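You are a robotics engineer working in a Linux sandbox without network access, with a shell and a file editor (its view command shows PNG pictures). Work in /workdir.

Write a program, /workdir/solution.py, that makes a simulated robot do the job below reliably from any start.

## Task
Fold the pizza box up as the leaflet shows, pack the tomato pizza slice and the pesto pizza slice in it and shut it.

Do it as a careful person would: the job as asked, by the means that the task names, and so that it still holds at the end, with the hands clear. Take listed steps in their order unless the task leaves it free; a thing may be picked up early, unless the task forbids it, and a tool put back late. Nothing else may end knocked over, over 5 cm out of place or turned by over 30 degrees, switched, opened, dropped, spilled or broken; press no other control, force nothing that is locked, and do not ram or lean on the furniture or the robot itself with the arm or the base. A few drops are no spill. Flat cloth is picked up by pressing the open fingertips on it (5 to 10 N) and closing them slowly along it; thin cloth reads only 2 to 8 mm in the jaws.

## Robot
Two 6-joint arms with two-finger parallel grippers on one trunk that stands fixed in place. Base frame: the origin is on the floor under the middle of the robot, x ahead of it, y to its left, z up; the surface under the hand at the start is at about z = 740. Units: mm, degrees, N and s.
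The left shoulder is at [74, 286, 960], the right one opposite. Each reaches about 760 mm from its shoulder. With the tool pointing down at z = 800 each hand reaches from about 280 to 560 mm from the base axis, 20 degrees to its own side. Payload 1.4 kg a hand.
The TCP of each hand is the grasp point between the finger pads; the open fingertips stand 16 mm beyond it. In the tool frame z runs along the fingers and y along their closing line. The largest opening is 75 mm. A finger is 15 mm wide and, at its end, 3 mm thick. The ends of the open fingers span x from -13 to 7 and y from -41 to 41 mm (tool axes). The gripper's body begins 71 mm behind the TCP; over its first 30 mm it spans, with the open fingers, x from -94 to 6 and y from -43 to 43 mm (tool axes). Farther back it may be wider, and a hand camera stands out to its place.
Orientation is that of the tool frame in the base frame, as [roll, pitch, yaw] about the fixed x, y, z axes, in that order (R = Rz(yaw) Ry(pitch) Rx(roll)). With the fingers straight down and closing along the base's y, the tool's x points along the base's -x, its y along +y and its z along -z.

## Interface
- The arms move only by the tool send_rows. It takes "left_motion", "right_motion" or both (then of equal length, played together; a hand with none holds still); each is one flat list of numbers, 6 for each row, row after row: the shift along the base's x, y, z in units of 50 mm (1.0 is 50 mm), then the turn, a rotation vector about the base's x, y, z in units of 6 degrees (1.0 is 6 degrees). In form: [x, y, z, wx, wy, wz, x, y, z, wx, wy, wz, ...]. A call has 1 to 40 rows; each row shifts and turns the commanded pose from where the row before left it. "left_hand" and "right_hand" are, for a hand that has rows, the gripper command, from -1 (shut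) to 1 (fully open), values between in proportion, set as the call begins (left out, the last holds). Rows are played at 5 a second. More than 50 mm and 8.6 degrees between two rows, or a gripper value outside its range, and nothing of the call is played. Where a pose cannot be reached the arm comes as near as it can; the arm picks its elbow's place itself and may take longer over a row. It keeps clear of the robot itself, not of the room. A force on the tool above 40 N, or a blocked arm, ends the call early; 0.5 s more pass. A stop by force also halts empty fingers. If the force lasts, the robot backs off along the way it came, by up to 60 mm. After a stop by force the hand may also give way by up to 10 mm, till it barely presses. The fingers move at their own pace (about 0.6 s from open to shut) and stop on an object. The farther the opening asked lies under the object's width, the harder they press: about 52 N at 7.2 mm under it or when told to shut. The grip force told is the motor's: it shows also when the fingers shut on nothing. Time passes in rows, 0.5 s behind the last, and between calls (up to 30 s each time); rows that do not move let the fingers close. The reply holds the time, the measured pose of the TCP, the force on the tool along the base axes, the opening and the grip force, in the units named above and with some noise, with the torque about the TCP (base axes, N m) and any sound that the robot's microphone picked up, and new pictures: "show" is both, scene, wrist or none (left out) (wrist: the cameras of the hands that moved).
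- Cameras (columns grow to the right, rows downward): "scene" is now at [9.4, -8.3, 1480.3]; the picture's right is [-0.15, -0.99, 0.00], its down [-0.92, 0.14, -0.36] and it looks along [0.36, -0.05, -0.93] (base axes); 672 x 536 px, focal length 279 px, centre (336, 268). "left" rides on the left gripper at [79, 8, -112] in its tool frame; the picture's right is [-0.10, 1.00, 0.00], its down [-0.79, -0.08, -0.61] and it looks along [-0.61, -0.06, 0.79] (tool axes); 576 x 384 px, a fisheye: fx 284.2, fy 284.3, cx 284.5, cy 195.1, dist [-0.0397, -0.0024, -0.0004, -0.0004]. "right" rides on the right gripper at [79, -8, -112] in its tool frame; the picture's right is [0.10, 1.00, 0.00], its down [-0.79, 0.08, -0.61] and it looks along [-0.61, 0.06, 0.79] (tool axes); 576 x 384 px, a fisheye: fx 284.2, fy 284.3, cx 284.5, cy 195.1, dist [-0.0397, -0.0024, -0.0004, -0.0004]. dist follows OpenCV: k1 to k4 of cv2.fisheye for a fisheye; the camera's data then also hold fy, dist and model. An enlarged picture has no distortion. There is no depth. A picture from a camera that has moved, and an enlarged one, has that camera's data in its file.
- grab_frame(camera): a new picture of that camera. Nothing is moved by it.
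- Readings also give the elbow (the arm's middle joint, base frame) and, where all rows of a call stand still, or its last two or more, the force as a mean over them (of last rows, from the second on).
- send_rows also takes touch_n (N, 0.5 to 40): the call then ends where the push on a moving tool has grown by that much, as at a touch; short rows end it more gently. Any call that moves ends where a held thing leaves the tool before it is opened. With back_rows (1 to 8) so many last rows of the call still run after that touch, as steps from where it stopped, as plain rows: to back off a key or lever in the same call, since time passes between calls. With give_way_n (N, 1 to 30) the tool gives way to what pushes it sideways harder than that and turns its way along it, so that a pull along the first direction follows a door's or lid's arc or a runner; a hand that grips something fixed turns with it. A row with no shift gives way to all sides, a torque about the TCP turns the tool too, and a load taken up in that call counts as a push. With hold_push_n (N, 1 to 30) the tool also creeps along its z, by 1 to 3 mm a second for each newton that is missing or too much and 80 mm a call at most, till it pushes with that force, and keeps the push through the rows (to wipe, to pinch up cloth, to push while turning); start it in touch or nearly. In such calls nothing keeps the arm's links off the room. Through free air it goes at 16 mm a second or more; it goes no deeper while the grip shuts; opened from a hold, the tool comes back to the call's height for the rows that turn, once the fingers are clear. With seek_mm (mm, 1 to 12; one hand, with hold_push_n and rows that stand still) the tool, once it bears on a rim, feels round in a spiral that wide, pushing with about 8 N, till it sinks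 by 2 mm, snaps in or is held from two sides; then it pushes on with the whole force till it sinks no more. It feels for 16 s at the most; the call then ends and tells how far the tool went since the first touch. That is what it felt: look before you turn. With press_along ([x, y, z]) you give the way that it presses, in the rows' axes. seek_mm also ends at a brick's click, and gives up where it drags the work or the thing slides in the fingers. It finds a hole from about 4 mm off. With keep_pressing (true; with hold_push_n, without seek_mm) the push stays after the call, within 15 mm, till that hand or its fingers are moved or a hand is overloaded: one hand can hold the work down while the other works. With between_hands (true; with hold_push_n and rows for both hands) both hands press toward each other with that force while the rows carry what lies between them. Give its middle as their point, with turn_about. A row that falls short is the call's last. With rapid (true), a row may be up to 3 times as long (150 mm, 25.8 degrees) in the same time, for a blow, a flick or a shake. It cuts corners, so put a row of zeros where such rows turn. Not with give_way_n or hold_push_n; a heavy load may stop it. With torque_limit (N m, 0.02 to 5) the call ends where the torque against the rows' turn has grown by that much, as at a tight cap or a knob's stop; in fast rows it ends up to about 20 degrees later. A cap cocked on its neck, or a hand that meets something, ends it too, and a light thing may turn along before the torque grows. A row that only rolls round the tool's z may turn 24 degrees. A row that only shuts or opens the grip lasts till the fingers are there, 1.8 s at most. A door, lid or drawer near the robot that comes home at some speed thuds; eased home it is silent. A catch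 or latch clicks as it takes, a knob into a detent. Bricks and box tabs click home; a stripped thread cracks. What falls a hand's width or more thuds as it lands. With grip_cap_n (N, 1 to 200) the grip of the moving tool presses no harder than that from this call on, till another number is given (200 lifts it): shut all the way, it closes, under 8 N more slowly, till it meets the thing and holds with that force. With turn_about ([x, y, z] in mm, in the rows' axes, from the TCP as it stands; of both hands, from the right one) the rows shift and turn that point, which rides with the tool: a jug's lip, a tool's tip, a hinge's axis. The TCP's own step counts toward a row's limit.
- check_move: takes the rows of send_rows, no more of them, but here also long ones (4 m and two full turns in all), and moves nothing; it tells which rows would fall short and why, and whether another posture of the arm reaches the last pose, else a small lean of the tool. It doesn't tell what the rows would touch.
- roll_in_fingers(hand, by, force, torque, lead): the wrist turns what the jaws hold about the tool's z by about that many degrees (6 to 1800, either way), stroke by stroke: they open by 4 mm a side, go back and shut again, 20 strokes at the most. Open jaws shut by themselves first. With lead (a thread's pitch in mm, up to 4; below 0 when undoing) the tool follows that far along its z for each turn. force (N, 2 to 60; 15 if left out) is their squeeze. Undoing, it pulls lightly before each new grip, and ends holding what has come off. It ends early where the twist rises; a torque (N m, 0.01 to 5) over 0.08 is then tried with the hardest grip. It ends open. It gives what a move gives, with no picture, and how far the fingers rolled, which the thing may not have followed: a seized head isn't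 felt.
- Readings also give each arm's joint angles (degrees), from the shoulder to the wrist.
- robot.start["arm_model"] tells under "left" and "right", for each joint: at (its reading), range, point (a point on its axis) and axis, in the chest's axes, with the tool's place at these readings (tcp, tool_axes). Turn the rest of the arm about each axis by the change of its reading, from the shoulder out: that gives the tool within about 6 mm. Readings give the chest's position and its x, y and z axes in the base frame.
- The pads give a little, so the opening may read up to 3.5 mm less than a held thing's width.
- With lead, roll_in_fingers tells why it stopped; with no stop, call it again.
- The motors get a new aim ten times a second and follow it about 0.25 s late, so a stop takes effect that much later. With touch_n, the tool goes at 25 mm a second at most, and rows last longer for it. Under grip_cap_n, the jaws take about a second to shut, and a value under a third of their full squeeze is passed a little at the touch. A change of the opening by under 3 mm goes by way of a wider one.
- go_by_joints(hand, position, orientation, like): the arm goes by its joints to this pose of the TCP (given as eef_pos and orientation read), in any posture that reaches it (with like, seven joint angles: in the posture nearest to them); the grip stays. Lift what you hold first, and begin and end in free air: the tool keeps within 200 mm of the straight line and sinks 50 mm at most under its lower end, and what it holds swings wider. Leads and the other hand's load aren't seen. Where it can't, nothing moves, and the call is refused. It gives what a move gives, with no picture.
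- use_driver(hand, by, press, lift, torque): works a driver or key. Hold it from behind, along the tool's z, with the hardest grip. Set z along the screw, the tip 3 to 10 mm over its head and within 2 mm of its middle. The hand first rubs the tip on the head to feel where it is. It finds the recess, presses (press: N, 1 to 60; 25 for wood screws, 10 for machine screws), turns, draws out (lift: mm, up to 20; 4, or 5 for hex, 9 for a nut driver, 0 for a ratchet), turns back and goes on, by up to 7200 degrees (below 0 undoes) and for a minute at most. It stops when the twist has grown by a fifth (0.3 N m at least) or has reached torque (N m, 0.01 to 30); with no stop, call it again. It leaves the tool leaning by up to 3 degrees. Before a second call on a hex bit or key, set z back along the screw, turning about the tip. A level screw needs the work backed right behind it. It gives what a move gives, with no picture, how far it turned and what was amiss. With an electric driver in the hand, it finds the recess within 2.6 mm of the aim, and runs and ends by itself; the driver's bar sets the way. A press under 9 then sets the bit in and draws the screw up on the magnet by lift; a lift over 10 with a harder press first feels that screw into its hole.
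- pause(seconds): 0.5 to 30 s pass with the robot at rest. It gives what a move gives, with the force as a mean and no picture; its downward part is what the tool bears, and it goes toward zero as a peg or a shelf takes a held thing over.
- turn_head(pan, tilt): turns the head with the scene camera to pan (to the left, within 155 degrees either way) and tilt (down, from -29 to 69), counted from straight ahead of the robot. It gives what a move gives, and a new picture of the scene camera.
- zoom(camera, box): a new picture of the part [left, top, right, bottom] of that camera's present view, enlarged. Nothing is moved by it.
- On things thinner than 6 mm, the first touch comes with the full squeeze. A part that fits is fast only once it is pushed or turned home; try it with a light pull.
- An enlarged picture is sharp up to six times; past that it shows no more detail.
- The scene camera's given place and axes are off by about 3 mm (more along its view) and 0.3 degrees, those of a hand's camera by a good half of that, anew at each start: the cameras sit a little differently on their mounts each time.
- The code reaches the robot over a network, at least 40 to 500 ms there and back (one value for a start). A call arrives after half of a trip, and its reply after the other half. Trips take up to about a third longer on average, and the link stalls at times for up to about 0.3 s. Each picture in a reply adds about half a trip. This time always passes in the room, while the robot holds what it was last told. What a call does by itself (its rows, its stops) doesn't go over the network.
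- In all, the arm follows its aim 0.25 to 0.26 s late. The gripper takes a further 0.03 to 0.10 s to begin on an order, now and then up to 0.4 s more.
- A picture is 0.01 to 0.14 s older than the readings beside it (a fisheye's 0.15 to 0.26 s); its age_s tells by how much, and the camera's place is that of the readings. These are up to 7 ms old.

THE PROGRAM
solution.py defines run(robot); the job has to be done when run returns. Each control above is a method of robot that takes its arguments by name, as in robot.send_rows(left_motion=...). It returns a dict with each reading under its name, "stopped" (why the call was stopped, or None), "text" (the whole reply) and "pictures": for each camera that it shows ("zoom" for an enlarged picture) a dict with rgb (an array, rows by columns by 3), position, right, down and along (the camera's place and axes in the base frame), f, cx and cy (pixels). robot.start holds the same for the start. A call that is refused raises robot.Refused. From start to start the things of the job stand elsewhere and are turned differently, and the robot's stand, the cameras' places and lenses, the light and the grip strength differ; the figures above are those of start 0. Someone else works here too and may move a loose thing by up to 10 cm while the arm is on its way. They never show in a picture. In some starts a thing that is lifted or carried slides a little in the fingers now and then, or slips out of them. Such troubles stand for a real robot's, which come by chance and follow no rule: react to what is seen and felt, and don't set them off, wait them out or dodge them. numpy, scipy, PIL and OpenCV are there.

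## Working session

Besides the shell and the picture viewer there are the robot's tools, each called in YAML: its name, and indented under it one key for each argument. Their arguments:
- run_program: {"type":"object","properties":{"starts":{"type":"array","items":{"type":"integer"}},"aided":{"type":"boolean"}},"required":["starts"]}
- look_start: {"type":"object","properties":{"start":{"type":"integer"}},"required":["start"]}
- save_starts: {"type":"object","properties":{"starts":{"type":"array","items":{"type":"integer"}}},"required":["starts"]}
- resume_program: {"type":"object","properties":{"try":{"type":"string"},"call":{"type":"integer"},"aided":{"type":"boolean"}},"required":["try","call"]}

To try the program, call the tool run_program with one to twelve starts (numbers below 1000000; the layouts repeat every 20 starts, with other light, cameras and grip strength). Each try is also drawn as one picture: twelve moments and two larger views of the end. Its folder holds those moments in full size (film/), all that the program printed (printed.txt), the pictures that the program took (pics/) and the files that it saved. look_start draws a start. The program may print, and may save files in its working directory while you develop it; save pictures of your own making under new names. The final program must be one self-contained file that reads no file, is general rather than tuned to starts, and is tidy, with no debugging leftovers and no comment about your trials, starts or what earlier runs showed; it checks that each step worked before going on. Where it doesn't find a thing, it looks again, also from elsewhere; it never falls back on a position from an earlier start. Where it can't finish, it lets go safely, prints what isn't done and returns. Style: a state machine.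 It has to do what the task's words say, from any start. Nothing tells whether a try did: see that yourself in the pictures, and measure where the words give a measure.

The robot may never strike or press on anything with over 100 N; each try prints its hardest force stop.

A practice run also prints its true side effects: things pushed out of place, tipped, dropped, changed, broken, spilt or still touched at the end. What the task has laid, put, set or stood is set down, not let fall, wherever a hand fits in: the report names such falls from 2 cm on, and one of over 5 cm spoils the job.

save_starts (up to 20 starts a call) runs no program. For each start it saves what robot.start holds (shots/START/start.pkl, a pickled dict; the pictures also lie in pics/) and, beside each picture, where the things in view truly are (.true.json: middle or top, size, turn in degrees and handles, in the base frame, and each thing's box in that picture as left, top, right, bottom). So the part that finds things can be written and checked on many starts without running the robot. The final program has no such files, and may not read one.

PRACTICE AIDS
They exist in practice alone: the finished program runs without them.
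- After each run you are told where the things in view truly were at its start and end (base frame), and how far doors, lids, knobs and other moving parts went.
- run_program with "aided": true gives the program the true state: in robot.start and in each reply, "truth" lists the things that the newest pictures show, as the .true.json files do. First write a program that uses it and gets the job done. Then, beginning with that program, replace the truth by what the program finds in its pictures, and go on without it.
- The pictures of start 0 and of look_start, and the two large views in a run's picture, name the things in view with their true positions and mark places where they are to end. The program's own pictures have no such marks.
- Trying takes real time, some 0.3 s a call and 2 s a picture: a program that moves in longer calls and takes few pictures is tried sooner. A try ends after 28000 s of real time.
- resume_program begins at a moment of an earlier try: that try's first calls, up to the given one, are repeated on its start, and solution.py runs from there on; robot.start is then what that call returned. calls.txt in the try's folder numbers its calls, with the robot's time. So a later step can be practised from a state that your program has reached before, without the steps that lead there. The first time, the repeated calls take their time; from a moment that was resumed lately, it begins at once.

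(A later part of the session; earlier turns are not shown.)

```bash
cd /workdir; cat src/f_motion.py src/g_places.py; cat /tmp/e1.py; cat L V ST
```

```text
# --------------------------------------------------------------------------- moving

PARKED = {'left': Pose(down(35), vec(230, 500, 960)), 'right': Pose(down(-35), vec(230, -500, 960))}
HEAD_VIEWS = ((0, 62), (-25, 60), (20, 62))
TABLE_HALVES = {'right': vec(440, -130, 0), 'left': vec(440, 130, 0)}


class Body:
    """Moves the hands through poses and keeps the belief up to date."""

    def __init__(self, robot):
        self.robot = robot
        self.arms = {hand: Arm(hand, robot.start) for hand in HANDS}
        pictures = {name: Picture(data) for name, data in robot.start['pictures'].items()}
        self.belief = Belief(self.arms, pictures)
        self.heard, self.caution, self.held = '', 0, None
        for hand, arm in self.arms.items():
            arm.lens_shift = find_lens_shift(pictures[hand], arm.reading, arm.width)

    @property
    def room(self):
        return self.belief.room

    def take(self, reply):
        for hand, arm in self.arms.items():
            before = arm.q
            arm.read(reply)
            moved = np.abs(arm.q - before)
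            drift = min(0.07, 0.02 * moved.max()) + 0.003 * moved
            self.belief.loosen(OFFSETS[hand], np.r_[drift * vec(1, 1, 1, 2, 2, 2), 0, 0, 0])
        self.heard += ' '.join(re.findall(r'heard:.*', reply['text']))
        return reply

    def pause(self, seconds):
        if seconds:
            self.take(self.robot.pause(seconds=seconds))

    def rows(self, hand, commands, step, angle):
        rows, last = [], self.arms[hand].command
        for goal in commands:
            count = max(1, math.ceil(np.linalg.norm(goal(-TIP) - last(-TIP)) / step),
                        math.ceil(np.linalg.norm(turn_vector(goal.R @ last.R.T)) / angle))
            rows += [between(last, goal, (i + 1) / count) for i in range(count)]
            last = goal
        return rows or [last]

    def send(self, plans, count, options):
        for hand, plan in plans.items():
            arm, rows = self.arms[hand], []
            for i in range(count):
                goal = plan[min(i, len(plan) - 1)]
                rows += [*(goal(-TIP) - arm.command(-TIP)) / 50, *turn_vector(goal.R @ arm.command.R.T) / 6]
                arm.command = goal
                if i < len(plan) - 1:
                    arm.follow(arm.chain.inverse(goal)[0])
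            options[hand + '_motion'] = [float(v) for v in rows]
        return self.take(self.robot.send_rows(**options))

    def move(self, step=20, angle=6, still=0, widths=None, cap=None, show=None, **ways):
        """Plays each hand's list of poses in the base frame; widths are set as the move begins."""
        plans = {hand: [self.arms[hand].command_for(pose, self.belief.chain(hand)) for pose in poses]
                 for hand, poses in ways.items()}
        options = {hand + '_hand': max(-1.0, min(1.0, float(2 * width / OPEN - 1)))
                   for hand, width in (widths or {}).items()}
        if cap:
            options['grip_cap_n'] = cap
        for _ in range(20):
            plans = {hand: self.rows(hand, plan, step + 0.01, angle + 0.01) for hand, plan in plans.items()}
            count = max(map(len, plans.values())) + still
            played = min(count, 40)
            reply = self.send(plans, played, dict(options, show=show) if show and played == count else options)
            options = {}
            if reply['stopped']:
                for hand, arm in self.arms.items():
                    plans.setdefault(hand, [arm.command])
                    arm.command, arm.adrift = arm.reading, True
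                if 'left the tool' not in reply['stopped']:
                    raise Trouble('the arm stopped: %s' % reply['stopped'])
                played, step = int(re.search(r'\d+', reply['stopped']).group()) - 1, max(step, min(20, 1.4 * step))
            elif 'out of reach' in reply['text']:
                for hand in plans:
                    self.arms[hand].command, self.arms[hand].adrift = self.arms[hand].reading, True
                self.caution += 6 * ("robot's body" in reply['text'])
                raise Trouble('the arm fell short of a pose')
            elif played == count:
                return reply
            plans = {hand: plan[played:] or plan[-1:] for hand, plan in plans.items()}
        raise Trouble('a move keeps being stopped')

    def do(self, hand, site, *poses, width=None, **options):
        """Moves one hand through poses given in a site's frame."""
        return self.move(widths=None if width is None else {hand: width},
                         **{hand: [placed(site, pose) for pose in poses]}, **options)

    def reach(self, site, tries=3, **ways):
        """Moves to poses, and then trims off what the joints' friction has left undone."""
        ways = {hand: [placed(site, pose._replace(push=0 * Z) if pose.push is None else pose) for pose in poses]
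                for hand, poses in ways.items()}
        for attempt in range(tries):
            self.move(step=6, angle=3, **ways)
            ways = {hand: poses[-1:] for hand, poses in ways.items()}
            misses = {hand: np.linalg.norm(pose.t - self.belief.tool(hand).t) for hand, (pose,) in ways.items()}
            if max(misses.values()) < 1.5 or attempt == tries - 1:
                return
            for hand, (pose,) in ways.items():
                arm = self.arms[hand]
                miss = self.belief.chain(hand).inverse(pose)[0] - arm.links()
                arm.trim = arm.trim + np.clip(miss, -2, 2) * (misses[hand] > 1)

    def here(self, hand, site=HOME):
        return Pose(*(site.inverse() * self.belief.tool(hand)))

    def press_down(self, hand, site, pose, force):
        """Sets the fingertips down gently at a pose and presses there."""
        self.do(hand, site, raised(pose, 9), step=12)
        self.do(hand, site, raised(pose, -2), pose._replace(push=-Z * force), step=5)

    def feasible(self, hand, pose):
        """The nearest pose within the joints' limits that keeps off the platform."""
        chain = self.belief.chain(hand)
        pose = chain.nearest(pose)
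        command = self.arms[hand].chain.forward(chain.inverse(pose)[0])[0]
        return chain.nearest(Pose(pose.R, pose.t + X * max(0, self.caution - off_platform(command))))

    def lift_off(self, hand, height=55, **options):
        self.arms[hand].trim, here = np.zeros(6), self.here(hand)
        heights = [z for z in (4, 14, 28) if z < height] + [height]
        return self.do(hand, HOME, *(self.feasible(hand, raised(here, z)) for z in heights), **options)

    def route(self, hand, goal, floor):
        """Poses from here to a goal, by the joints, over a floor and clear of tall things."""
        chain = self.belief.chain(hand)

        def cleared(pose):
            pose = chain.nearest(raised(pose, max(0, floor - pose.t[2])))
            while self.room and pose.t[0] > 280 and self.room.hits(Frame(pose.R, pose.t)(HAND)):
                pose = chain.nearest(Pose(pose.R, pose.t - 10 * X + 2 * Z))
            return self.feasible(hand, pose)

        ends = [cleared(self.belief.tool(hand)), cleared(goal)]
        first, last = (chain.inverse(p)[0] for p in ends)
        count = math.ceil(np.abs(last - first).max() / 8)
        way = [chain.forward(first + (last - first) * (i + 1) / count)[0] for i in range(count - 1)]
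        return [pose for pose in [ends[0], *map(cleared, way), ends[1]] if chain.inverse(pose)[1] > 0] + [goal]

    def floor(self):
        """A height for the fingertips that clears the box."""
        return self.belief.box.t[2] + max(60, self.belief.edges()[:, 2].max() + 30)

    def anchor(self, hand):
        """Sets a hand's command anew, since a stop leaves it known only roughly."""
        arm = self.arms[hand]
        with suppress(self.robot.Refused):
            self.take(self.robot.go_by_joints(
                hand=hand, position=arm.command(-TIP).tolist(), like=np.insert(arm.q, 2, 0).tolist(),
                orientation=Rotation.from_matrix(arm.command.R).as_euler('xyz', degrees=True).tolist()))
            arm.adrift = False

    def travel(self, hand, goal, floor=None, **options):
        """Takes a hand through free air to a pose."""
        if self.arms[hand].adrift:
            self.anchor(hand)
        return self.do(hand, HOME, *self.route(hand, goal, floor or self.floor()), step=40, angle=8, **options)

    def park(self, *hands):
        for hand in hands:
            if np.linalg.norm(self.here(hand).t - PARKED[hand].t) > 60:
                self.travel(hand, PARKED[hand], max(860, self.floor()))

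    def views(self, zoom=False):
        """Pictures of the table from the head and then from each hand, for as long as they are wanted."""
        self.park(*HANDS)
        for pan, tilt in HEAD_VIEWS:
            picture = Picture(self.take(self.robot.turn_head(pan=pan, tilt=tilt))['pictures']['scene'])
            if zoom:
                box = np.r_[picture.centre - picture.size / 4, picture.centre + picture.size / 4]
                picture = Picture(self.robot.zoom(camera='scene', box=box.astype(int).tolist())['pictures']['zoom'])
            yield 'scene', picture
        for hand, middle in TABLE_HALVES.items():
            yield hand, self.overlook(hand, middle)
            self.park(hand)

    def overlook(self, hand, place):
        """A hand's picture of a place on the table, from high up."""
        shoulder = self.arms[hand].chain.points[0] * (1, 1, 0)
        way = place * (1, 1, 0) - shoulder
        tip = shoulder + unit(way) * np.clip(np.linalg.norm(way) - 70, 280, 440) + 930 * Z
        pose = self.feasible(hand, Pose(down(bearing(*way[:2])), tip))
        return Picture(self.travel(hand, pose, max(900, self.floor()), still=2, show='wrist')['pictures'][hand])

    def look(self, hand, reply):
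        """Takes in a hand's picture of the box; where that is unclear, an empty hand looks again from higher up."""
        start = self.here(hand)
        for attempt, share in enumerate([0.6] if self.held else [0.8, 0.76, 0.72]):
            reply = self.rise(hand) if attempt else reply
            if self.belief.update(hand, Picture(reply['pictures'][hand]), share):
                return self.do(hand, HOME, self.feasible(hand, start)) if attempt else None
        raise Trouble('the %s camera does not show the box as expected' % hand)

    def rise(self, hand, **options):
        """Lifts a hand to where its camera sees most of the box, and takes a picture."""
        height = max(50, self.belief.box.t[2] + 105 - self.here(hand).t[2])
        return self.lift_off(hand, height, still=2, show='wrist', **options)

    def approach(self, hand, pose, width, floor=None):
        """Brings a hand to a pose in the box frame and looks whether the box is still there."""
        box = self.belief.box
        self.look(hand, self.travel(hand, placed(box, pose), floor, width=width, cap=200, still=2, show='wrist'))
        if apart(box, self.belief.box) > 45:
            raise Trouble('the box has been moved')

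# --------------------------------------------------------------------------- placing the box for a step

HANDY = (345, 100, 0)
SPOTS = sorted((flat(HANDY[0] + x, HANDY[1] + y, HANDY[2] + yaw) for x in range(-75, 121, 15)
                for y in range(-100, 201, 20) for yaw in range(-40, 41, 10)), key=lambda f: apart(f, flat(*HANDY)))
GOOD, FAIR = 7, 3


class Planner(Body):
    """Picks the hand and its posture for a step, and moves the box to where the step is easy.

    A role maps each option, a tuple that begins with a hand, to its poses in the box frame.
    Options are listed from the most to the least liked.
    """

    def ease(self, hand, pose, parts=slice(None)):
        """Room to spare at a pose, in degrees of joint travel or the like of it."""
        chain = self.belief.chain(hand)
        q, ease = chain.inverse(pose)
        if ease < 0:
            return ease
        if self.room.hits(Frame(pose.R, pose.t)(HAND[parts])):
            return -5
        if pose.push is not None:
            angles, distance = chain.give(q, pose)
            q = q + angles
            ease = min(ease, chain.margin(q), (MOST_GIVE + 25 - distance) / 5)
        return min(ease, (off_platform(self.arms[hand].chain.forward(q)[0]) - self.caution) / 2)

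    def choose(self, box, role, least=-99):
        """The most liked option that is easy with the box at a place, or else the easiest."""
        best = least, None
        for option, poses in role.items():
            ease = GOOD
            for pose in poses:
                ease = min(ease, self.ease(option[0], placed(box, pose)))
                if ease <= best[0]:
                    break
            else:
                best = ease, option
            if best[0] >= GOOD:
                break
        return best

    def best_spot(self, roles):
        """The place for the box that best serves some roles, and their ease there."""
        box, edges = self.belief.box, self.belief.edges()[::4]
        touching, best, worth = self.room.hits(box(edges)), (-3, box), -5
        for spot in SPOTS:
            bar = worth + apart(spot, flat(*HANDY)) / 60
            if bar >= GOOD:
                break
            spot = Frame(spot.R, spot.t + Z * box.t[2])
            ease = min(GOOD, (self.room.margin(spot) - 80) / 6)
            if ease <= bar or self.room.hits(spot(edges)):
                continue
            for role in roles:
                if ease > bar:
                    ease = min(ease, self.choose(spot, role, bar)[0])
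            if ease > bar and all(self.room.hits(between(box, spot, share)(edges)) <= touching
                                  for share in (0.2, 0.4, 0.6, 0.8)):
                best, worth = (ease, spot), worth + ease - bar
        return best

    def walls(self):
        return [sign for sign, name in ((-1, 'side-'), (1, 'side+')) if self.belief.angle(name) > 70]

    def empty(self):
        return True

    def arrange(self, *roles, leeway=50):
        """Moves the box if need be, parks the idle hand and returns an option for each role."""
        for attempt in range(5):
            box = self.belief.box
            eases, options = zip(*(self.choose(box, role) for role in roles))
            content = min(eases) >= FAIR and (not self.walls() or apart(box, flat(*HANDY)) < leeway)
            ease, spot = (FAIR, box) if content else self.best_spot(roles)
            if min(eases) >= max(0, min(FAIR, ease - 1) - attempt) and (apart(box, spot) < leeway or attempt > 1):
                self.park(*set(HANDS) - {option[0] for option in options})
                return options if len(roles) > 1 else options[0]
            if ease < 0:
                break
            self.shift_box(spot)
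        raise Trouble('no place is found for the box where the hands reach')

    def shift_box(self, goal):
        """Slides the box, held by a side wall or, while it is empty, by pressing on its floor."""
        box = self.belief.box
        grips = {(hand, x, yaw, lean): Pose(down(yaw, lean), vec(81.5 * x, -25, 25))
                 for lean in (0, 15, -15) for hand in HANDS for x in self.walls() for yaw in (90, -90)}
        if self.empty():
            grips.update({(hand, 0, yaw, lean): Pose(down(yaw, lean), vec(0, 20, 3 + 6 * abs(sin(lean))))
                          for lean in (0, 15, -15) for hand in HANDS for yaw in (90, -90)})
            grips.update({(hand, 0, yaw, 0): Pose(down(yaw), vec(0, 20, 3)) for hand in HANDS for yaw in (0, 180)})
        for share in (1, 0.6, 0.3):
            end = between(box, goal, share)
            ease, option = self.choose(box, {option: [raised(pose, 50), pose, placed(box.inverse() * end, pose)]
                                             for option, pose in grips.items()})
            if ease >= FAIR:
                break
        if ease < 0:
            raise Trouble('the box is out of reach')
        (hand, wall, *_), pose = option, grips[option]
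        self.park(*set(HANDS) - {hand})
        self.approach(hand, raised(pose, 50), 36 if wall else OPEN)
        (self.carry if wall else self.drag)(hand, pose, self.belief.box, end)
        self.belief.x[:3] = *end.t[:2], self.belief.x[2] + bearing(*(self.belief.box.R.T @ end.R)[:2, 0])
        self.belief.loosen(PLACE, [12, 12, 4, 0])
        self.look(hand, self.rise(hand))

    def carry(self, hand, pose, box, end):
        self.do(hand, box, raised(pose, 25), pose, step=12)
        self.do(hand, box, pose, width=0, still=2)
        self.do(hand, HOME, *(placed(between(box, end, share), pose) for share in (0.25, 0.5, 0.75, 1)),
                step=10, angle=3)
        self.do(hand, end, pose, width=26, still=1)

    def drag(self, hand, pose, box, end, press=16):
        self.press_down(hand, box, pose, press)
        goal = placed(end, pose)
        push = unit(goal.t - box(pose.t)) * press * 0.45 - Z * press
        self.do(hand, HOME, *(placed(between(box, end, share), pose)._replace(push=push)
                              for share in (0.2, 0.4, 0.6, 0.8, 1)), step=8, angle=2)
        aim = goal.t
        for _ in range(3):
            miss = (goal.t - self.here(hand).t) * (1, 1, 0)
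            if np.linalg.norm(miss) < 5:
                break
            aim = aim + miss
            self.do(hand, HOME, Pose(goal.R, aim, push), step=8)
        self.do(hand, HOME, self.here(hand)._replace(push=-Z * press), step=8)

import re
def sub(f,a,b,n=1):
    p='/workdir/src/'+f; s=open(p).read(); assert s.count(a)>=1,(f,a); assert n==0 or s.count(a)==n,(f,a,s.count(a)); open(p,'w').write(s.replace(a,b))
# L run [from] [to]
awk -v a=${2:-0} -v b=${3:-9999} '{n=($1=="NOTE")?$2:$1} n+0>=a&&n+0<=b' runs/$1/log.txt | grep -v "heard: a.*click" | sed "s/(the readings are.*//; s/; the commanded.*//; s/'//g; s/  */ /g; s/ stroke//" | cut -c1-${W:-150}
# V run from to [names to keep]
awk -v a=$2 -v b=$3 '/^[0-9]/{n=$1} n>=a&&n<=b' runs/$1/verb.txt | python3 -c "
import sys,re
keep='${4:-side}'.split(',')
for l in sys.stdin:
    l=re.sub(r'([a-z]+[+-]?)=(-?\d+) ?',lambda m:m[0] if any(m[1].startswith(k) for k in keep) else '',l.replace('Grasp(hand=','').replace('flip=','').replace('pitch=',''))
    print(re.sub(r' +',' ',re.sub(r':\d+ ',' ',l)).replace('[ ','[').rstrip()[:170])"
# ST run-prefix : stroke sequences
for d in runs/$1*; do echo -n "${d#*start}: "; grep ' stroke ' $d/log.txt | python3 -c "
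import sys,re
last=None;o=''
for l in sys.stdin:
    m=re.search(r'stroke (\S+) \(.(\w).*true (-?\d+) ?(-?\d+ )?',l)
    if m[1]!=last: o+=' |'+m[1]+m[2]; last=m[1]
    o+=' '+m[3]
print(o)"; done
```

```bash
cd /workdir; cat src/i_lid.py; cat src/d_sight.py
```

```text
# --------------------------------------------------------------------------- the lid

LID = 163.2
LID_GUESSES = [dict(back=back, lid=lid, flap=flap) for back, lid, flap in ((88, 91, 88), (78, 85, 60), (53, 54, 48))]


def on_lid(back, lid, along, depth):
    """A point along the lid from its crease, and some depth toward its inside."""
    return vec(0, 86.6 + 37.1 * cos(back) + along * cos(back + lid) - depth * sin(back + lid),
               HALF + 37.1 * sin(back) + along * sin(back + lid) + depth * cos(back + lid))


def behind_edge(back, gap=0):
    """Open jaws with the front finger behind the far edge of the lid, still flat with the back wall."""
    axes, forward = down(0, 12), vec(0, -cos(12), sin(12))
    return Pose(axes, on_lid(back, 0, LID, -HALF) + axes @ Z * 25 - forward * (7 + gap + OPEN / 2))


def on_top(back, lid, along, press=2):
    """Open jaws with the front fingertip on the outside of the lid."""
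    slope, axes, forward = 180 - back - lid, down(0, 22), vec(0, -cos(22), sin(22))
    tip = on_lid(back, lid, along, -HALF - 3 * max(0, sin(slope - 22)))
    return Pose(axes, tip - forward * OPEN / 2, vec(0, -sin(slope), -cos(slope)) * press, axes.T @ forward * OPEN / 2)


def over_back(y, z, lean, press=None):
    """Open jaws with the rear fingertip behind the back wall and the front one on the lid."""
    axes, forward = down(0, lean), vec(0, -cos(lean), sin(lean))
    return Pose(axes, vec(0, y, z) + forward * OPEN / 2, None if press is None else -Z * press,
                axes.T @ forward * OPEN / 2)


def before_front(y, z, press=None):
    return Pose(down(0, -30), vec(0, y, z), None if press is None else -Z * press)


class Closer(Folder):
    """Raises the back wall and shuts the lid."""

    def raise_back(self):
        """One hand holds the floor down; the other swings the lid up by its wing."""
        def holding(yaw, z, press=None):
            return Pose(down(yaw, -30), vec(25, 4, 3 + z), None if press is None else -Z * press)

        def pinching(back, depth=14):
            lid = min(5, 0.6 * back) if back > 45 else 0.1 * back
            return Pose(down(-90, 20 - 0.24 * (back + lid)), on_lid(back, lid, 122, depth) - 75.5 * X)

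        start = max(0, self.belief.angle('back'))
        (_, yaw), _ = self.arrange({('right', yaw): [holding(yaw, 0, 17), holding(yaw, 55)] for yaw in (0, 180)},
                                   {('left',): [pinching(back) for back in (0, 45, 88)]}, leeway=25)
        self.park('left')
        self.approach('right', holding(yaw, 55), 0)
        self.press_down('right', self.belief.box, holding(yaw, 0), 17)
        self.approach('left', pinching(start, 55), 30)
        box, start = self.belief.box, max(0, self.belief.angle('back'))
        self.do('left', box, pinching(start, 40), pinching(start), step=10)
        self.do('left', box, pinching(start), width=0, still=2)
        self.do('left', box, *map(pinching, np.linspace(start, 88, 17)), cap=12, step=12, angle=4)
        self.pause(15)
        self.do('left', box, *map(pinching, (80, 70, 60, 53)), step=12, angle=4)
        here = self.here('left')
        self.do('left', HOME, here, width=30, cap=200)
        self.do('left', HOME, drawn_back(here, 70))
        self.belief.expect('back', 37, 16)
        self.belief.unsettle(['lid', 'wing-'], 5)
        self.belief.loosen(PLACE, [5, 5, 2, 0])
        self.lift_off('right', 70)
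        self.look('left', self.move(show='wrist', left=[]))
        if self.belief.angle('back') < 25:
            raise Trouble('the back wall does not stay up')

    def lower_lid(self):
        """The left hand swings the lid down against the right one, which stands before the box."""
        back, lid = self.belief.angle('back'), self.belief.angle('lid')
        fresh = lid < 25
        start = behind_edge(back, 22) if fresh else placed(flat(0, 30, 0), on_top(back, lid, 80))._replace(push=None)
        self.arrange({('right',): [before_front(-91, HALF, 12), before_front(-112, 52), before_front(-64, 44)]},
                     {('left',): [over_back(88, 22, 20, 18), over_back(97, 21, 28), on_top(90, 2, 130),
                                  raised(start, 75), start]}, leeway=25)
        self.park('left')
        self.approach('right', before_front(-112, 55), 0, self.belief.box.t[2] + 70)
        self.do('right', self.belief.box, before_front(-102, 7), before_front(-91, 0.5), step=10)
        self.do('right', self.belief.box, before_front(-91, HALF, 12), step=6)
        self.approach('left', raised(start, 75), OPEN, self.floor() + 20)
        box = self.belief.box
        self.do('left', box, start, step=15)
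        if fresh:
            self.do('left', box, *map(behind_edge, np.linspace(back, 75, 5)), step=12, angle=3)
            way = [(90, 2, 130), (90, 10, 90)] + [(90, angle, 64) for angle in (20, 30, 40, 50, 60, 70, 76)]
        else:
            way = np.linspace((back, lid, 80), (90, 76, 64), 7)
        self.do('left', box, *(on_top(*point) for point in way), step=10, angle=3)

    def tuck_flap(self):
        """The right hand pushes the flap in behind the front wall as the left presses the lid home."""
        box = self.belief.box
        self.reach(box, left=[over_back(97, 21, 28)])
        self.reach(box, left=[over_back(89, 21, 28)])
        self.do('right', box, before_front(-100, 6), before_front(-112, 30), before_front(-112, 51), step=8)
        self.reach(box, right=[before_front(-104, 51)])
        self.reach(box, left=[over_back(88, 21, 28)], right=[before_front(-85, 49), before_front(-64, 45)])
        for lean, press in ((23, 6), (20, 12), (20, 18)):
            self.reach(box, 1, left=[over_back(88, 22, lean, press)], right=[before_front(-64, 44)])
        self.do('right', box, *(before_front(y, z, 0) for y, z in ((-75, 45), (-88, 48), (-100, 56))), step=1.5)
        self.reach(box, 1, left=[over_back(88, 22, 18, 10)], right=[before_front(-112, 70)])
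        self.reach(box, 1, left=[over_back(88, 22, 13, 8)])
        self.pause(20)
        self.lift_off('right', 40)
        self.arms['left'].trim = np.zeros(6)
        clear = placed(flat(0, 8, 0, 4), self.here('left', box))
        self.do('left', box, clear, step=3)
        self.do('left', box, raised(clear, 20), step=5)
        self.do('left', box, placed(flat(0, 40, 0, 50), clear), placed(flat(0, 100, 0, 110), clear))
        self.belief.loosen(PLACE, [8, 8, 2, 0])

    def check_lid(self):
        """Looks whether the lid stays down with its front edge at the front wall."""
        reply = self.move(still=15, show='wrist', left=[])
        self.belief.finished.discard('flap')
        self.belief.decide('left', Picture(reply['pictures']['left']), LID_GUESSES)
        self.look('left', reply)
        _, y, z = on_lid(self.belief.angle('back'), self.belief.angle('lid'), LID, 0)
        if y > -62 or z > 56:
            raise Trouble('the lid has not stayed shut')

# --------------------------------------------------------------------------- seeing


class Picture:
    """A picture with its lens and the place that the readings give for its camera."""

    def __init__(self, data):
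        self.data = data
        self.frame = Frame(np.array([data['right'], data['down'], data['along']]).T,
                           np.array(data['position']))
        self.rgb = cv2.GaussianBlur(data['rgb'].astype(np.float32), (0, 0), 0.8)
        self.size = vec(*self.rgb.shape[1::-1])
        self.focal = vec(data['f'], data.get('fy', data['f']))
        self.centre = vec(data['cx'], data['cy'])
        self.fisheye = data.get('model') == 'fisheye'

    def stretch(self, angle):
        return 1 + sum(k * angle ** (2 * i + 2) for i, k in enumerate(self.data['dist']))

    def project(self, points):
        """Pixels of points given in the camera's frame."""
        if not self.fisheye:
            return points[..., :2] / np.maximum(points[..., 2:], 1) * self.focal + self.centre
        radius = np.linalg.norm(points[..., :2], axis=-1, keepdims=True) + 1e-9
        angle = np.arctan2(radius, points[..., 2:])
        return points[..., :2] / radius * angle * self.stretch(angle) * self.focal + self.centre

    def rays(self, pixels):
        flat_ = (pixels - self.centre) / self.focal
        if not self.fisheye:
            return unit(np.concatenate([flat_, np.ones_like(flat_[..., :1])], -1))
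        radius = np.linalg.norm(flat_, axis=-1, keepdims=True) + 1e-9
        angle = radius
        for _ in range(4):
            angle = radius / self.stretch(angle)
        return np.concatenate([flat_ / radius * np.sin(angle), np.cos(angle)], -1)

    def shows(self, pixels, border=3):
        return ((pixels > border) & (pixels < self.size - 1 - border)).all(-1)

    def sample(self, pixels):
        """Colours at pixels; black outside the picture."""
        grid = pixels.reshape(len(pixels), -1, 2).astype(np.float32)
        colours = cv2.remap(self.rgb, grid, None, cv2.INTER_LINEAR, borderValue=0)
        return colours.reshape(pixels.shape[:-1] + (3,))


def image_normals(view, points, along, outward):
    """Pixels of edge points, and the unit normals of the edges there, pointing outward."""
    pixels = view(points)
    normals = unit((view(points + 0.3 * along) - pixels)[:, ::-1] * (1, -1))
    side = np.sign(((view(points + 0.3 * outward) - pixels) * normals).sum(1))
    return pixels, normals * side[:, None]


def find_lens_shift(picture, tool, width):
    """How far a hand's camera sits from its given place, from the outline of the fingers."""
    rows = []
    for side in (-1, 1):
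        for f in np.linspace(0.05, 1, 10):
            rows.append([(6, side * (width / 2 + 3 + 4.1 * f), -1 - 23 * f), (0, side * 0.18, -1), side * Y])
            rows.append([(-6 - 16 * f, side * (width / 2 + 0.2 - 0.45 * f), -1 - 23 * f), (-0.7, 0, -1), -side * Y])
        rows += [[(6, side * (width / 2 + y), -0.2), Y, Z] for y in (1.2, 1.5, 1.8)]
    points, along, outward = np.array(rows, float).transpose(1, 0, 2)
    to_camera = picture.frame.inverse() * tool
    shift = np.zeros(3)
    for reach in (12, 6, 3, 2):
        def view(p):
            return picture.project(to_camera(p - shift))
        pixels, normals = image_normals(view, points, along, outward)
        steps = np.arange(-reach - 1, reach + 1.1, 0.25)
        light = picture.sample(pixels[:, None] + normals[:, None] * steps[:, None]).mean(2)
        rise = (light[:, 8:] - light[:, :-8]) * (light[:, :-8] < 90)
        peak = rise.max(1)
        near = np.abs(np.arange(rise.shape[1]) - rise.argmax(1)[:, None]) < 8
        mass = np.maximum(rise - 0.6 * peak[:, None], 0) * near
        offset = mass @ steps[4:-4] / (mass.sum(1) + 1e-9)
        slope = np.stack([((view(points - 0.1 * v) - pixels) * normals).sum(1) * 10 for v in np.eye(3)], 1)
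        change = np.zeros(3)
        for i in range(5):
            weight = (peak > 10) / (1 + ((offset - slope @ change) / max(0.4, reach / 3 / (1 + i))) ** 2)
            change = np.linalg.solve(slope.T @ (slope * weight[:, None]) + 0.02 * np.eye(3),
                                     slope.T @ (weight * offset) - 0.02 * shift)
        shift = shift + change
    return shift


def chroma(colours):
    """Log ratios of red to green and of green to blue, which shade does not change."""
    return -np.diff(np.log(colours + 8), axis=-1)


def redness(colours):
    return chroma(colours[..., :2])[..., 0]


def table_chroma(picture):
    """The green of the table in a picture."""
    colours = picture.rgb[::4, ::4].reshape(-1, 3)
    red, green = chroma(colours[colours.max(1) > 70]).T
    chosen = (green - red > 0.12) & (red < 0.02) & (green > -0.05) & (green < 0.3)
    return vec(np.median(red[chosen]), np.median(green[chosen])) if chosen.sum() > 100 else vec(-0.1, 0.12)


class Palette:
    """Tells card from table in one camera's pictures, by the ratio of red to green."""

    def __init__(self, picture):
        self.table = float(table_chroma(picture)[0])
        self.card = self.table + 0.3

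    def learn(self, colours):
        """Takes the two hues from colours of which most are card or table."""
        hues = redness(colours[colours.max(-1) > 70])
        card, table = self.card, self.table
        for _ in range(4):
            parts = [hues[np.abs(hues - hue) < (card - table) / 2] for hue in (card, table)]
            if min(map(len, parts)) < 40:
                return
            card, table = map(np.median, parts)
        if card - table > 0.2:
            self.card, self.table = float(card), float(table)

    def level(self, colours):
        """1 for the card's hue, -1 for the table's."""
        return (2 * redness(colours) - self.card - self.table) / (self.card - self.table)

    def classes(self, colours):
        """1 for card, -1 for table, 0 for anything else."""
        level, lit = self.level(colours), colours.max(-1) > 50
        return lit * (((level > 0.35) & (level < 3)).astype(int) - ((level < -0.5) & (level > -2.2)))


class Fit(namedtuple('Fit', 'x P index agree judged')):
    def good(self, share):
        return self.agree.sum() >= max(30, share * self.judged.sum())


FAR, NEAR = (36, 22, 12, 6, 3, 3), (14, 8, 4, 3)
PLACE, ANGLES = slice(0, 4), slice(4, 18)
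OFFSETS = {'left': slice(18, 27), 'right': slice(27, 36), 'scene': slice(36, 42)}


class Belief:
    """Kalman estimate of the box's place, its crease angles and each camera's errors."""

    def __init__(self, arms, pictures):
        self.arms, self.room, self.finished = arms, None, set()
        self.x = np.r_[0, 0, 0, 740, np.zeros(38)]
        self.P = np.diag(np.r_[300, 300, 90, 1, [0.3] * 14, [0] * 18, [3] * 3, [0.3] * 3] ** 2)
        for hand, arm in arms.items():
            self.x[OFFSETS[hand]], self.P[OFFSETS[hand], OFFSETS[hand]] = arm.chain.usual_errors()
        self.palettes = {name: Palette(pictures[name]) for name in OFFSETS}

    @property
    def box(self):
        return flat(*self.x[PLACE])

    def angle(self, name):
        return self.x[4 + CREASES.index(name)]

    def doubt(self, name):
        k = 4 + CREASES.index(name)
        return math.sqrt(self.P[k, k])

    def expect(self, name, angle, doubt):
        """Forget what was known of a crease and start from a guess."""
        k = 4 + CREASES.index(name)
        self.P[k], self.P[:, k] = 0, 0
        self.x[k], self.P[k, k] = angle, doubt ** 2

    def finish(self, name, angle=None):
        """Takes a crease to be folded for good."""
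        self.expect(name, self.angle(name) if angle is None else angle, 1.5)
        self.finished.add(name)

    def loosen(self, part, doubts):
        self.P[part, part] += np.eye(part.stop - part.start) * np.square(doubts)

    def unsettle(self, names, doubt):
        self.loosen(ANGLES, [doubt * (name in names and name not in self.finished) for name in CREASES])

    def panel(self, name):
        return panel_frames(self.x[ANGLES])[NAMES.index(name)]

    def edges(self):
        """Points along the panels' edges, in the box frame."""
        R, t = (np.array(part)[PATTERN.owner] for part in zip(*panel_frames(self.x[ANGLES])))
        return np.einsum('nij,nj->ni', R, PATTERN.points) + t

    def chain(self, hand):
        return self.arms[hand].chain.corrected(self.x[OFFSETS[hand]])

    def tool(self, hand):
        return self.chain(hand).forward(self.arms[hand].links())[0]

    def camera(self, name, picture, x):
        """The camera's true frame, and its twist (turn, shift at the origin) per unit of error."""
        errors = x[OFFSETS[name]]
        if name == 'scene':
            frame = Frame(turn_matrix(errors[3:]) @ picture.frame.R, picture.frame.t + errors[:3])
            turns = np.r_[np.zeros((3, 3)), np.radians(np.eye(3))]
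            return frame, turns, np.r_[np.eye(3), np.cross(frame.t, turns[3:])]
        arm = self.arms[name]
        tool, axes, points = arm.chain.corrected(errors).forward(arm.links())
        mount = arm.reading.inverse() * picture.frame
        turns = np.r_[np.radians(axes), np.zeros((3, 3))]
        return tool * Frame(mount.R, mount.t + arm.lens_shift), turns, np.r_[np.cross(points, turns[:6]), np.eye(3)]

    def over_table(self, eye, rays):
        """Which rays end on the bare table."""
        ground = eye + rays * (self.x[3] - eye[2]) / np.minimum(rays[:, 2:], -1e-6)
        return self.room.bare(ground) if self.room else np.ones(len(rays), bool)

    def outline(self, name, picture, x):
        """The model's edge points that the camera sees, in the box frame, and what lies behind."""
        frames = panel_frames(x[ANGLES])
        to_camera = self.camera(name, picture, x)[0].inverse() * flat(*x[PLACE])
        eye = to_camera.inverse().t
        R, t = (np.array(part)[PATTERN.owner] for part in zip(*frames))
        local = np.einsum('nji,nj->ni', R, eye - t) - PATTERN.points
        facing = (local * PATTERN.outward).sum(1) > 0
        own = PATTERN.points + Z * (HALF * np.sign(local[:, 2]) * np.where(facing, -1, 1))[:, None]
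        points = np.einsum('nij,nj->ni', R, own) + t
        seen = to_camera(points)
        k = np.flatnonzero(picture.shows(picture.project(seen)) & (seen[:, 2] > 20))
        points, rays = points[k], points[k] - eye
        along, outward = (np.einsum('nij,nj->ni', R[k], v[k]) for v in (PATTERN.along, PATTERN.outward))
        aside = unit(np.cross(rays, along))
        aside *= np.sign((aside * outward).sum(1))[:, None]
        distance = np.linalg.norm(rays, axis=1)
        beside = [rays + d * aside for d in (-0.7, 1, 1 + 5 * distance[:, None] / picture.focal[0])]
        reach, _ = PATTERN.cast(frames, eye, np.concatenate(beside), np.tile(PATTERN.owner[k], 3))
        gap = (reach.reshape(3, -1) - 1) * distance
        keep = (gap[0] > -2) & (gap[1:].min(0) > 8)
        on_table = np.isinf(gap[1:]).all(0)
        keep &= on_table | np.isfinite(gap[1:]).all(0)
        return k[keep], own[k][keep], along[keep], aside[keep], facing[k][keep], on_table[keep]

    def linearise(self, name, picture, x, index, own, normals):
        """Where edge points fall along their image normals, and its slope to the state."""
        frames, box = panel_frames(x[ANGLES]), flat(*x[PLACE])
        camera, turns, shifts = self.camera(name, picture, x)
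        owner = PATTERN.owner[index]
        R, t = (np.array(part)[owner] for part in zip(*frames))
        points = box(np.einsum('nij,nj->ni', R, own) + t)
        to_camera = camera.inverse()

        def across(p):
            return (picture.project(to_camera(p)) * normals).sum(1)

        value = across(points)
        pull = np.stack([across(points + 0.1 * v) - value for v in np.eye(3)], 1) * 10
        moment = np.cross(points, pull)
        slope = np.zeros((len(points), len(x)))
        slope[:, [0, 1, 3]] = pull
        slope[:, 2] = np.radians(np.cross(points - box.t, pull)[:, 2])
        hinges = [(box * f, PANELS[c]) for f, c in zip(frames[1:], CREASES)]
        axes = np.radians([f.R @ p.axis for f, p in hinges])
        pivots = np.array([f(p.hinge) for f, p in hinges])
        slope[:, ANGLES] = (moment @ axes.T + pull @ np.cross(pivots, axes).T) * PATTERN.carries[owner]
        slope[:, OFFSETS[name]] = -(moment @ turns.T + pull @ shifts.T)
        return value, slope, points

    def find_edges(self, name, picture, pixels, normals, reach):
        """Where card gives way to table along each normal: offset, found, and judgeable."""
        palette = self.palettes[name]
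        steps = np.arange(-reach - 3, reach + 3.1, 0.5)
        colours = picture.sample(pixels[:, None] + normals[:, None] * steps[:, None])
        palette.learn(colours[:, [0, -1]])
        kind = palette.classes(colours)
        tint = colours[..., 0] - colours[..., 1] * math.exp((palette.card + palette.table) / 2)
        drop = tint[:, 4:-8] - tint[:, 8:-4]
        score = drop * ((kind[:, :-12] == 1) & (kind[:, 12:] == -1))
        best = np.clip((score / (1 + (steps[6:-6] / reach) ** 2)).argmax(1), 1, score.shape[1] - 2)
        before, peak, after = (drop[np.arange(len(best)), best + d] for d in (-1, 0, 1))
        fine = np.clip(0.5 * (before - after) / np.minimum(before - 2 * peak + after, -1e-6), -1, 1)
        found = score[np.arange(len(best)), best] > 4
        return steps[6:-6][best] + 0.5 * fine, found, (kind[:, 0] != 0) & (kind[:, -1] != 0)

    def fit(self, name, picture, start=None, reaches=FAR):
        """Best state for a picture: the state, its covariance, and which edge points agree."""
        x = (self.x if start is None else start).copy()
        prior = np.linalg.inv(self.P)
        for reach in reaches:
            index, own, along, aside, facing, on_table = self.outline(name, picture, x)
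            index, own, along, aside, facing = (v[on_table] for v in (index, own, along, aside, facing))
            if len(index) < 10:
                return Fit(self.x, self.P, index, np.zeros(len(index), bool), np.zeros(len(index), bool))
            box, to_camera = flat(*x[PLACE]), self.camera(name, picture, x)[0].inverse()
            points = self.linearise(name, picture, x, index, own, np.zeros(2))[2]
            pixels, normals = image_normals(lambda p: picture.project(to_camera(p)), points,
                                            along @ box.R.T, aside @ box.R.T)
            offset, found, judged = self.find_edges(name, picture, pixels, normals, reach)
            goal = (pixels * normals).sum(1) + offset
            for i in range(3):
                value, slope, _ = self.linearise(name, picture, x, index, own, normals)
                miss, spread = goal - value, max(0.7, reach / 4 / (1 + i / 2))
                weight = found * np.where(facing, 0.1, 0.3) / (spread * (1 + (miss / spread) ** 2)) ** 2
                information = slope.T @ (slope * weight[:, None]) + prior
                x = x + np.linalg.solve(information, slope.T @ (weight * miss) - prior @ (x - self.x))
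        agree = found & (np.abs(miss) < 1.5)
        eye = to_camera.inverse().t
        return Fit(x, np.linalg.inv(information), index, agree, judged & self.over_table(eye, points - eye) | agree)

    def search(self, name, picture, radius, turns):
        """The state with the box moved to where its silhouette best matches the picture."""
        cell, x = 2.5, self.x.copy()
        camera, box = self.camera(name, picture, x)[0], self.box

        def grid(half):
            steps = np.arange(-round(half / cell), round(half / cell) + 1) * cell
            return np.stack([*np.meshgrid(steps, steps + 70), np.full((len(steps),) * 2, HALF)], -1)

        seen = camera.inverse()(box(grid(300 + radius)))
        kind = self.palettes[name].classes(picture.sample(picture.project(seen))) * (seen[..., 2] > 20)
        kind, points, eye = kind.astype(np.float32), grid(300), box.inverse()(camera.t)
        which = PATTERN.cast(panel_frames(x[ANGLES]), eye, points.reshape(-1, 3) - eye)[1]
        shape = (which >= 0).reshape(points.shape[:2]).astype(np.float32)
        band = np.ones((11, 11), np.uint8)
        template = 2 * shape - 0.8 * cv2.erode(shape, band) - cv2.dilate(shape, band)
        middle, best = (len(shape) - 1) / 2, (-np.inf,)
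        for yaw in turns:
            spin = cv2.getRotationMatrix2D((middle, middle), -float(yaw), 1)
            turned = cv2.warpAffine(template, spin, template.shape)
            score = (3 * cv2.matchTemplate(kind, turned, cv2.TM_CCORR)
                     - cv2.matchTemplate(np.abs(kind), np.abs(turned), cv2.TM_CCORR))
            _, peak, _, where = cv2.minMaxLoc(score)
            best = max(best, (peak, yaw, where))
        moved = box * flat(*(np.array(best[2]) - (len(score) - 1) / 2) * cell, 0) * swing(70 * Y, Z, best[1])
        x[:3] = *moved.t[:2], x[2] + best[1]
        return x

    def mismatch(self, name, picture, x):
        """How many sampled pixels show card where the state has table, or the reverse."""
        pixels = np.stack(np.meshgrid(*(np.arange(2, size - 2, 4.0) for size in picture.size)), -1).reshape(-1, 2)
        kind = self.palettes[name].classes(picture.sample(pixels[None])[0])
        camera, box = self.camera(name, picture, x)[0], flat(*x[PLACE])
        rays = picture.rays(pixels) @ camera.R.T
        used = (kind != 0) & self.over_table(camera.t, rays)
        which = PATTERN.cast(panel_frames(x[ANGLES]), box.inverse()(camera.t), rays[used] @ box.R)[1]
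        return int(((which >= 0) != (kind[used] > 0)).sum())

    def decide(self, name, picture, guesses):
        """Starts from the one of several guesses at some creases that best matches a picture."""
        def misfit(guess):
            x = self.x.copy()
            x[[ANGLES.start + CREASES.index(crease) for crease in guess]] = list(guess.values())
            return self.mismatch(name, picture, x)

        for crease, angle in min(guesses, key=misfit).items():
            self.expect(crease, angle, 8)

    def settle(self, name, picture, fit):
        """Tries other angles for each crease that is in doubt, with the box left or moved to suit."""
        def misfit(x):
            return self.mismatch(name, picture, x)

        for k, crease in enumerate(CREASES, ANGLES.start):
            if self.doubt(crease) > 15:
                angles = range(-30 * ('ear' in crease), 121, 10)
                starts = [np.where(np.arange(len(fit.x)) == k, angle, fit.x) for angle in angles]
                changes = (-25, 25) if fit.good(0.9) else (-65, -45, -25, 25, 50)
                starts = [min(starts, key=misfit)] + [fit.x + fit.P[k] / fit.P[k, k] * change for change in changes]
                fit = min(fit, *(self.fit(name, picture, start, NEAR) for start in starts), key=lambda f: misfit(f.x))
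        return fit

    def find(self, name, picture, middle):
        """Looks for the box all round a place, turned any way."""
        x, P = self.x.copy(), self.P.copy()
        self.x[:3] = middle
        self.x = self.search(name, picture, 260, range(-180, 180, 4))
        self.P[:3], self.P[:, :3] = 0, 0
        self.loosen(PLACE, [10, 10, 4, 0])
        fit = self.update(name, picture)
        if fit is None:
            self.x, self.P = x, P
        return fit

    def update(self, name, picture, share=0.65):
        """Takes in a picture. Returns the fit, or None if less than a share of the box's outline is found in it."""
        bent = [crease for crease in CREASES if abs(self.angle(crease)) > 3 and name != 'scene']
        self.unsettle(bent, 1.5)
        known = self.P.copy()
        fit = self.settle(name, picture, self.fit(name, picture))
        if not fit.good(0.88):
            self.unsettle(bent, 10)
            self.loosen(OFFSETS[name], 0.5)
            self.loosen(PLACE, [3, 3, 1, 0])
            fit = max(fit, self.fit(name, picture), key=lambda f: f.agree.sum() - 8 * (f is not fit))
        if not fit.good(share):
            start = self.search(name, picture, 130, range(-36, 37, 3))
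            fit = self.fit(name, picture, start, NEAR)
            if not fit.good(share) or (fit.x - self.x) @ np.linalg.solve(self.P, fit.x - self.x) > 30:
                self.loosen(PLACE, [60, 60, 20, 0])
                fit = self.fit(name, picture, start, NEAR)
            fit = self.settle(name, picture, fit)
        self.P = known
        if not fit.good(share):
            return None
        self.x, self.P = fit.x, fit.P
        return fit
```

```bash
cd /workdir; ls runs | tail -14; sh ST 078; cat dev/trace.py | head -120
```

```text
077_start37
077_start39
078_start22
078_start24
078_start26
078_start27
078_start28
078_start30
078_start32
078_start33
078_start34
078_start35
078_start38
078_start41
22:  |side-l 0 11 28 81 81 89 |side+l 0 4 10 24 34 82 86 |topl 6 8 11 12 |wing-l 0 0 0 0 0 0 6 8 32 96 |wing+l 0 0 0 0 1 0 0 0 1 1 2 2 2 2 18 36 91 |flapl 21 56
24:  |side-l 11 23 30 68 86 |side+l 12 22 31 81 86 |topl 6 7 9 11 12 12 13 |wing-l 17 80 94 |wing+l 1 5 5 5 21 91 |flapl 20 50
26:  |side-l 12 27 83 88 |side+l 9 19 32 84 89 |topl 6 8 10 13 |wing-l 2 14 27 84 100 |wing+l 0 0 1 5 23 94 |flapl 12 56
27:  |side+r 9 20 35 85 88 |side-l 14 29 85 91 |topl 5 8 10 12 13 14 |wing-l 0 9 26 39 95 |wing+l 0 4 15 39 97 |flapl 17 48 62
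28:  |side+l 14 29 84 88 |side-l 2 2 10 26 31 81 88 |topl 6 9 12 13 |wing-l 4 9 34 97 |wing+l 5 17 39 78 94 |flapl 9 22 58
30:  |side+l 10 25 33 84 88 |side-l 7 18 31 83 83 89 |topl 6 8 11 12 14 15 |wing-l 0 0 1 6 19 35 61 92 |wing+l 5 11 33 74 95 |flapl 20 56
32:  |side-l 0 0 10 26 80 89 |side+l 13 21 34 79 88 |topl 6 10 11 13 |wing-l 1 0 0 0 1 9 24 60 95 |wing+l 1 1 1 1 7 24 93 |flapl 21 57
33:  |side-l 1 6 12 22 28 80 80 88 |side+l 1 2 8 14 14 19 19 27 29 80 80 80 80 |topl 1 4 7 10 10 12 12 12
34:  |side-l 12 28 82 88 |side+l 14 30 82 88 |topl 6 9 10 12 |wing-l 16 78 96 |wing+l 8 24 45 96 |flapl 13 51
35:  |side+l 1 4 15 29 74 89 |side-r 7 17 30 82 87 |topl 5 8 11 13 15 |wing-l 1 8 25 90 |wing+l 15 27 74 95 |flapl 8 28 60
38:  |side-l 12 26 35 82 85 97 |side+l 13 26 28 75 79 83 88 |topl 5 8 11 12 15 |wing-l 19 40 94 |wing+l 4 20 41 93 |flapl 20 59
41:  |side-l 13 23 32 81 87 |side+l 11 27 70 77 78 80 80 81 |topl 6 8 10 13 14 16
# dev tracing
_take,_look,_arr,_stroke,_shift=Body.take,Body.look,Planner.arrange,Folder.stroke,Planner.shift_box
import sys as _sys
VERB=open('verb.txt','w'); LAST={}
def where():
    f=_sys._getframe(2); out=[]
    while f and len(out)<1:
        if f.f_code.co_name not in('take','send','move','do','reach','pause','look','approach','lift_off','park','tk','lk'): out.append('%s:%d'%(f.f_code.co_name,f.f_lineno))
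        f=f.f_back
    return out[0]
def tk(s,r):
    _take(s,r); LAST['r']=r if r.get('truth') else LAST.get('r',r); I=s.belief.box.inverse(); o=''
    for h,a in s.arms.items():
        t=I*s.belief.tool(h)
        if t.t[2]<205: o+=' %s%s w%.1f g%.0f F%s W%d'%(h[0],t.t.round().astype(int),a.width,a.squeeze,(I.R@a.pushing()).round().astype(int),np.linalg.norm(r.get(h+'_wrist_force',[0])))
    VERB.write('%d %s%s %s\n'%(s.robot.n,where(),o,tstr(r) if r.get('truth') else '')); VERB.flush(); return r
def diff(s):
    r=LAST['r']; b=truth(r).get('box')
    if not b: return ''
    return 'd(%.0f,%.0f,%.0f) '%tuple(s.belief.x[:3]-(b['centre'][:2]+[b['yaw']]))+' '.join('%s %d/%d'%(SH(n),round(s.belief.angle(n)),round(a)) for n,a in sorted(tangles(r).items()) if abs(a-s.belief.angle(n))>5)
_upd=Belief.update
def upd(B,name,pic,*a):
    pre=(B.x.copy(),B.P.copy(),freeze(B.palettes),freeze(B.arms)); f=_upd(B,name,pic,*a); n=JOB.robot.n
    pickle.dump((name,pre,LAST['r'].get('truth'),(pic.data['position'],pic.data.get('age_s',0)),dict(finished=set(B.finished))),open('look_%d.pkl'%n,'wb'))
    VERB.write('   LOOK %s %s %s\n'%(name,f and '%d/%d'%(f.agree.sum(),f.judged.sum()),diff(JOB))); return f
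Belief.update=upd
def arr(s,*roles,**k):
    t=time.time(); o=_arr(s,*roles,**k); VERB.write('   ARRANGE %s at %s %.1fs\n'%(o,s.belief.x[:3],time.time()-t)); LAST['o']=o; return o
def shift(s,goal):
    b=s.belief.x[:3].copy(); _shift(s,goal); log(s.robot.n,'shift',b.round().astype(int),'goal',goal.t[:2],round(bearing(*goal.R[:2,0])),'->',s.belief.x[:3].round().astype(int))
def strk(s,name,goal,hold,along):
    a=s.tilt(name); r=_stroke(s,name,goal,hold,along); T=tangles(LAST['r'])
    log(s.robot.n,'stroke',name,tuple(LAST['o']),'%d->%d'%(a,s.tilt(name)),'true',round(T.get(name,-99)),(round(T.get('inner',-99)) if name=='top' else ''),'bent %d'%goal if r else '',s.belief.x[:3].round().astype(int),diff(s)); return r
Body.take,Planner.arrange,Folder.stroke,Planner.shift_box=tk,arr,strk,shift
_sight,_pick,_lay=Packer.sight,Packer.pick,Packer.lay_in
def tsl(kind,inbox=False):
    T=truth(LAST['r']); t=T.get(kind+' pizza slice'); b=T.get('box')
    if not t: return ''
    F=flat(*t['centre'][:2],t['yaw'],t['foot_top_z'][0])
    if inbox and b: F=flat(*b['centre'][:2],b['yaw'],740).inverse()*F
    return 'true%s yaw %d tilt %d'%(F.t.round().astype(int),bearing(*F.R[:2,0]),t['tilt'])
def sight(s,kind,name,*a,**k):
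    f=_sight(s,kind,name,*a,**k); VERB.write('   SIGHT %s %s %s %s\n'%(kind,name,f and '%s yaw %d'%(f.t.round().astype(int),bearing(*f.R[:2,0])),tsl(kind))); return f
def lay(s,kind,hold):
    _lay(s,kind,hold); log(s.robot.n,'laid',kind,tuple(hold),tsl(kind,True))
Packer.sight,Packer.lay_in=sight,lay
def staged(name):
    f=getattr(Job,name)
    def g(s):
        if name in STATES:
            r=s.robot; s.robot=None; room=s.room; s.belief.room=None; pickle.dump((r.n,LAST['r'].get('time_s'),freeze(s),room and {k:(v.astype(np.uint16) if isinstance(v,np.ndarray) else v) for k,v in room.__dict__.items()}),open('cp_%s_%d.pkl'%(name,r.n),'wb')); s.robot=r; s.belief.room=room
        if name==STOP_AT: return 'done'
        try: r=f(s)
        except Exception as e:
            import traceback
            log(s.robot.n,'TROUBLE in',name,[x.name+':%d'%x.lineno for x in traceback.extract_tb(e.__traceback__) if x.name not in('g','do','move','send','arr','strk')][-3:],str(e)[:150]); raise
        log(s.robot.n,'==',name,'t=%d'%LAST['r'].get('time_s',0),tstr(LAST['r'],STATES[name].creases or ['top'] if name in STATES else ['xx']),diff(s)); return r
    setattr(Job,name,g)
for _n in list(STATES)+['survey','recover','calibrate']: staged(_n)
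def run(robot):
    global JOB
    LAST['r']=robot.start
    if CHECKPOINT and robot.start['time_s']>5:
        import zlib
        cps=pickle.loads(zlib.decompress(base64.b64decode(CHECKPOINT))); q=np.array(robot.start['left_joint angles'])[JOINTS]
        def far(c): return sum(np.abs(thaw(c[1][2]).arms[h].q-np.array(robot.start[h+'_joint angles'])[JOINTS]).sum() for h in HANDS)
        state,(n,t,st,room)=min(cps,key=far); JOB=thaw(st); JOB.robot=Spy(robot,n); JOB.__dict__.setdefault('boxed',set()); JOB.__dict__.setdefault('swept',False); JOB.belief.arms=JOB.arms; JOB.belief.room=Room.__new__(Room); JOB.room.__dict__.update(room)
        JOB.survey=lambda:(JOB.__dict__.pop('survey'),state)[1]
    else: JOB=Job(Spy(robot))
    JOB.run()
```

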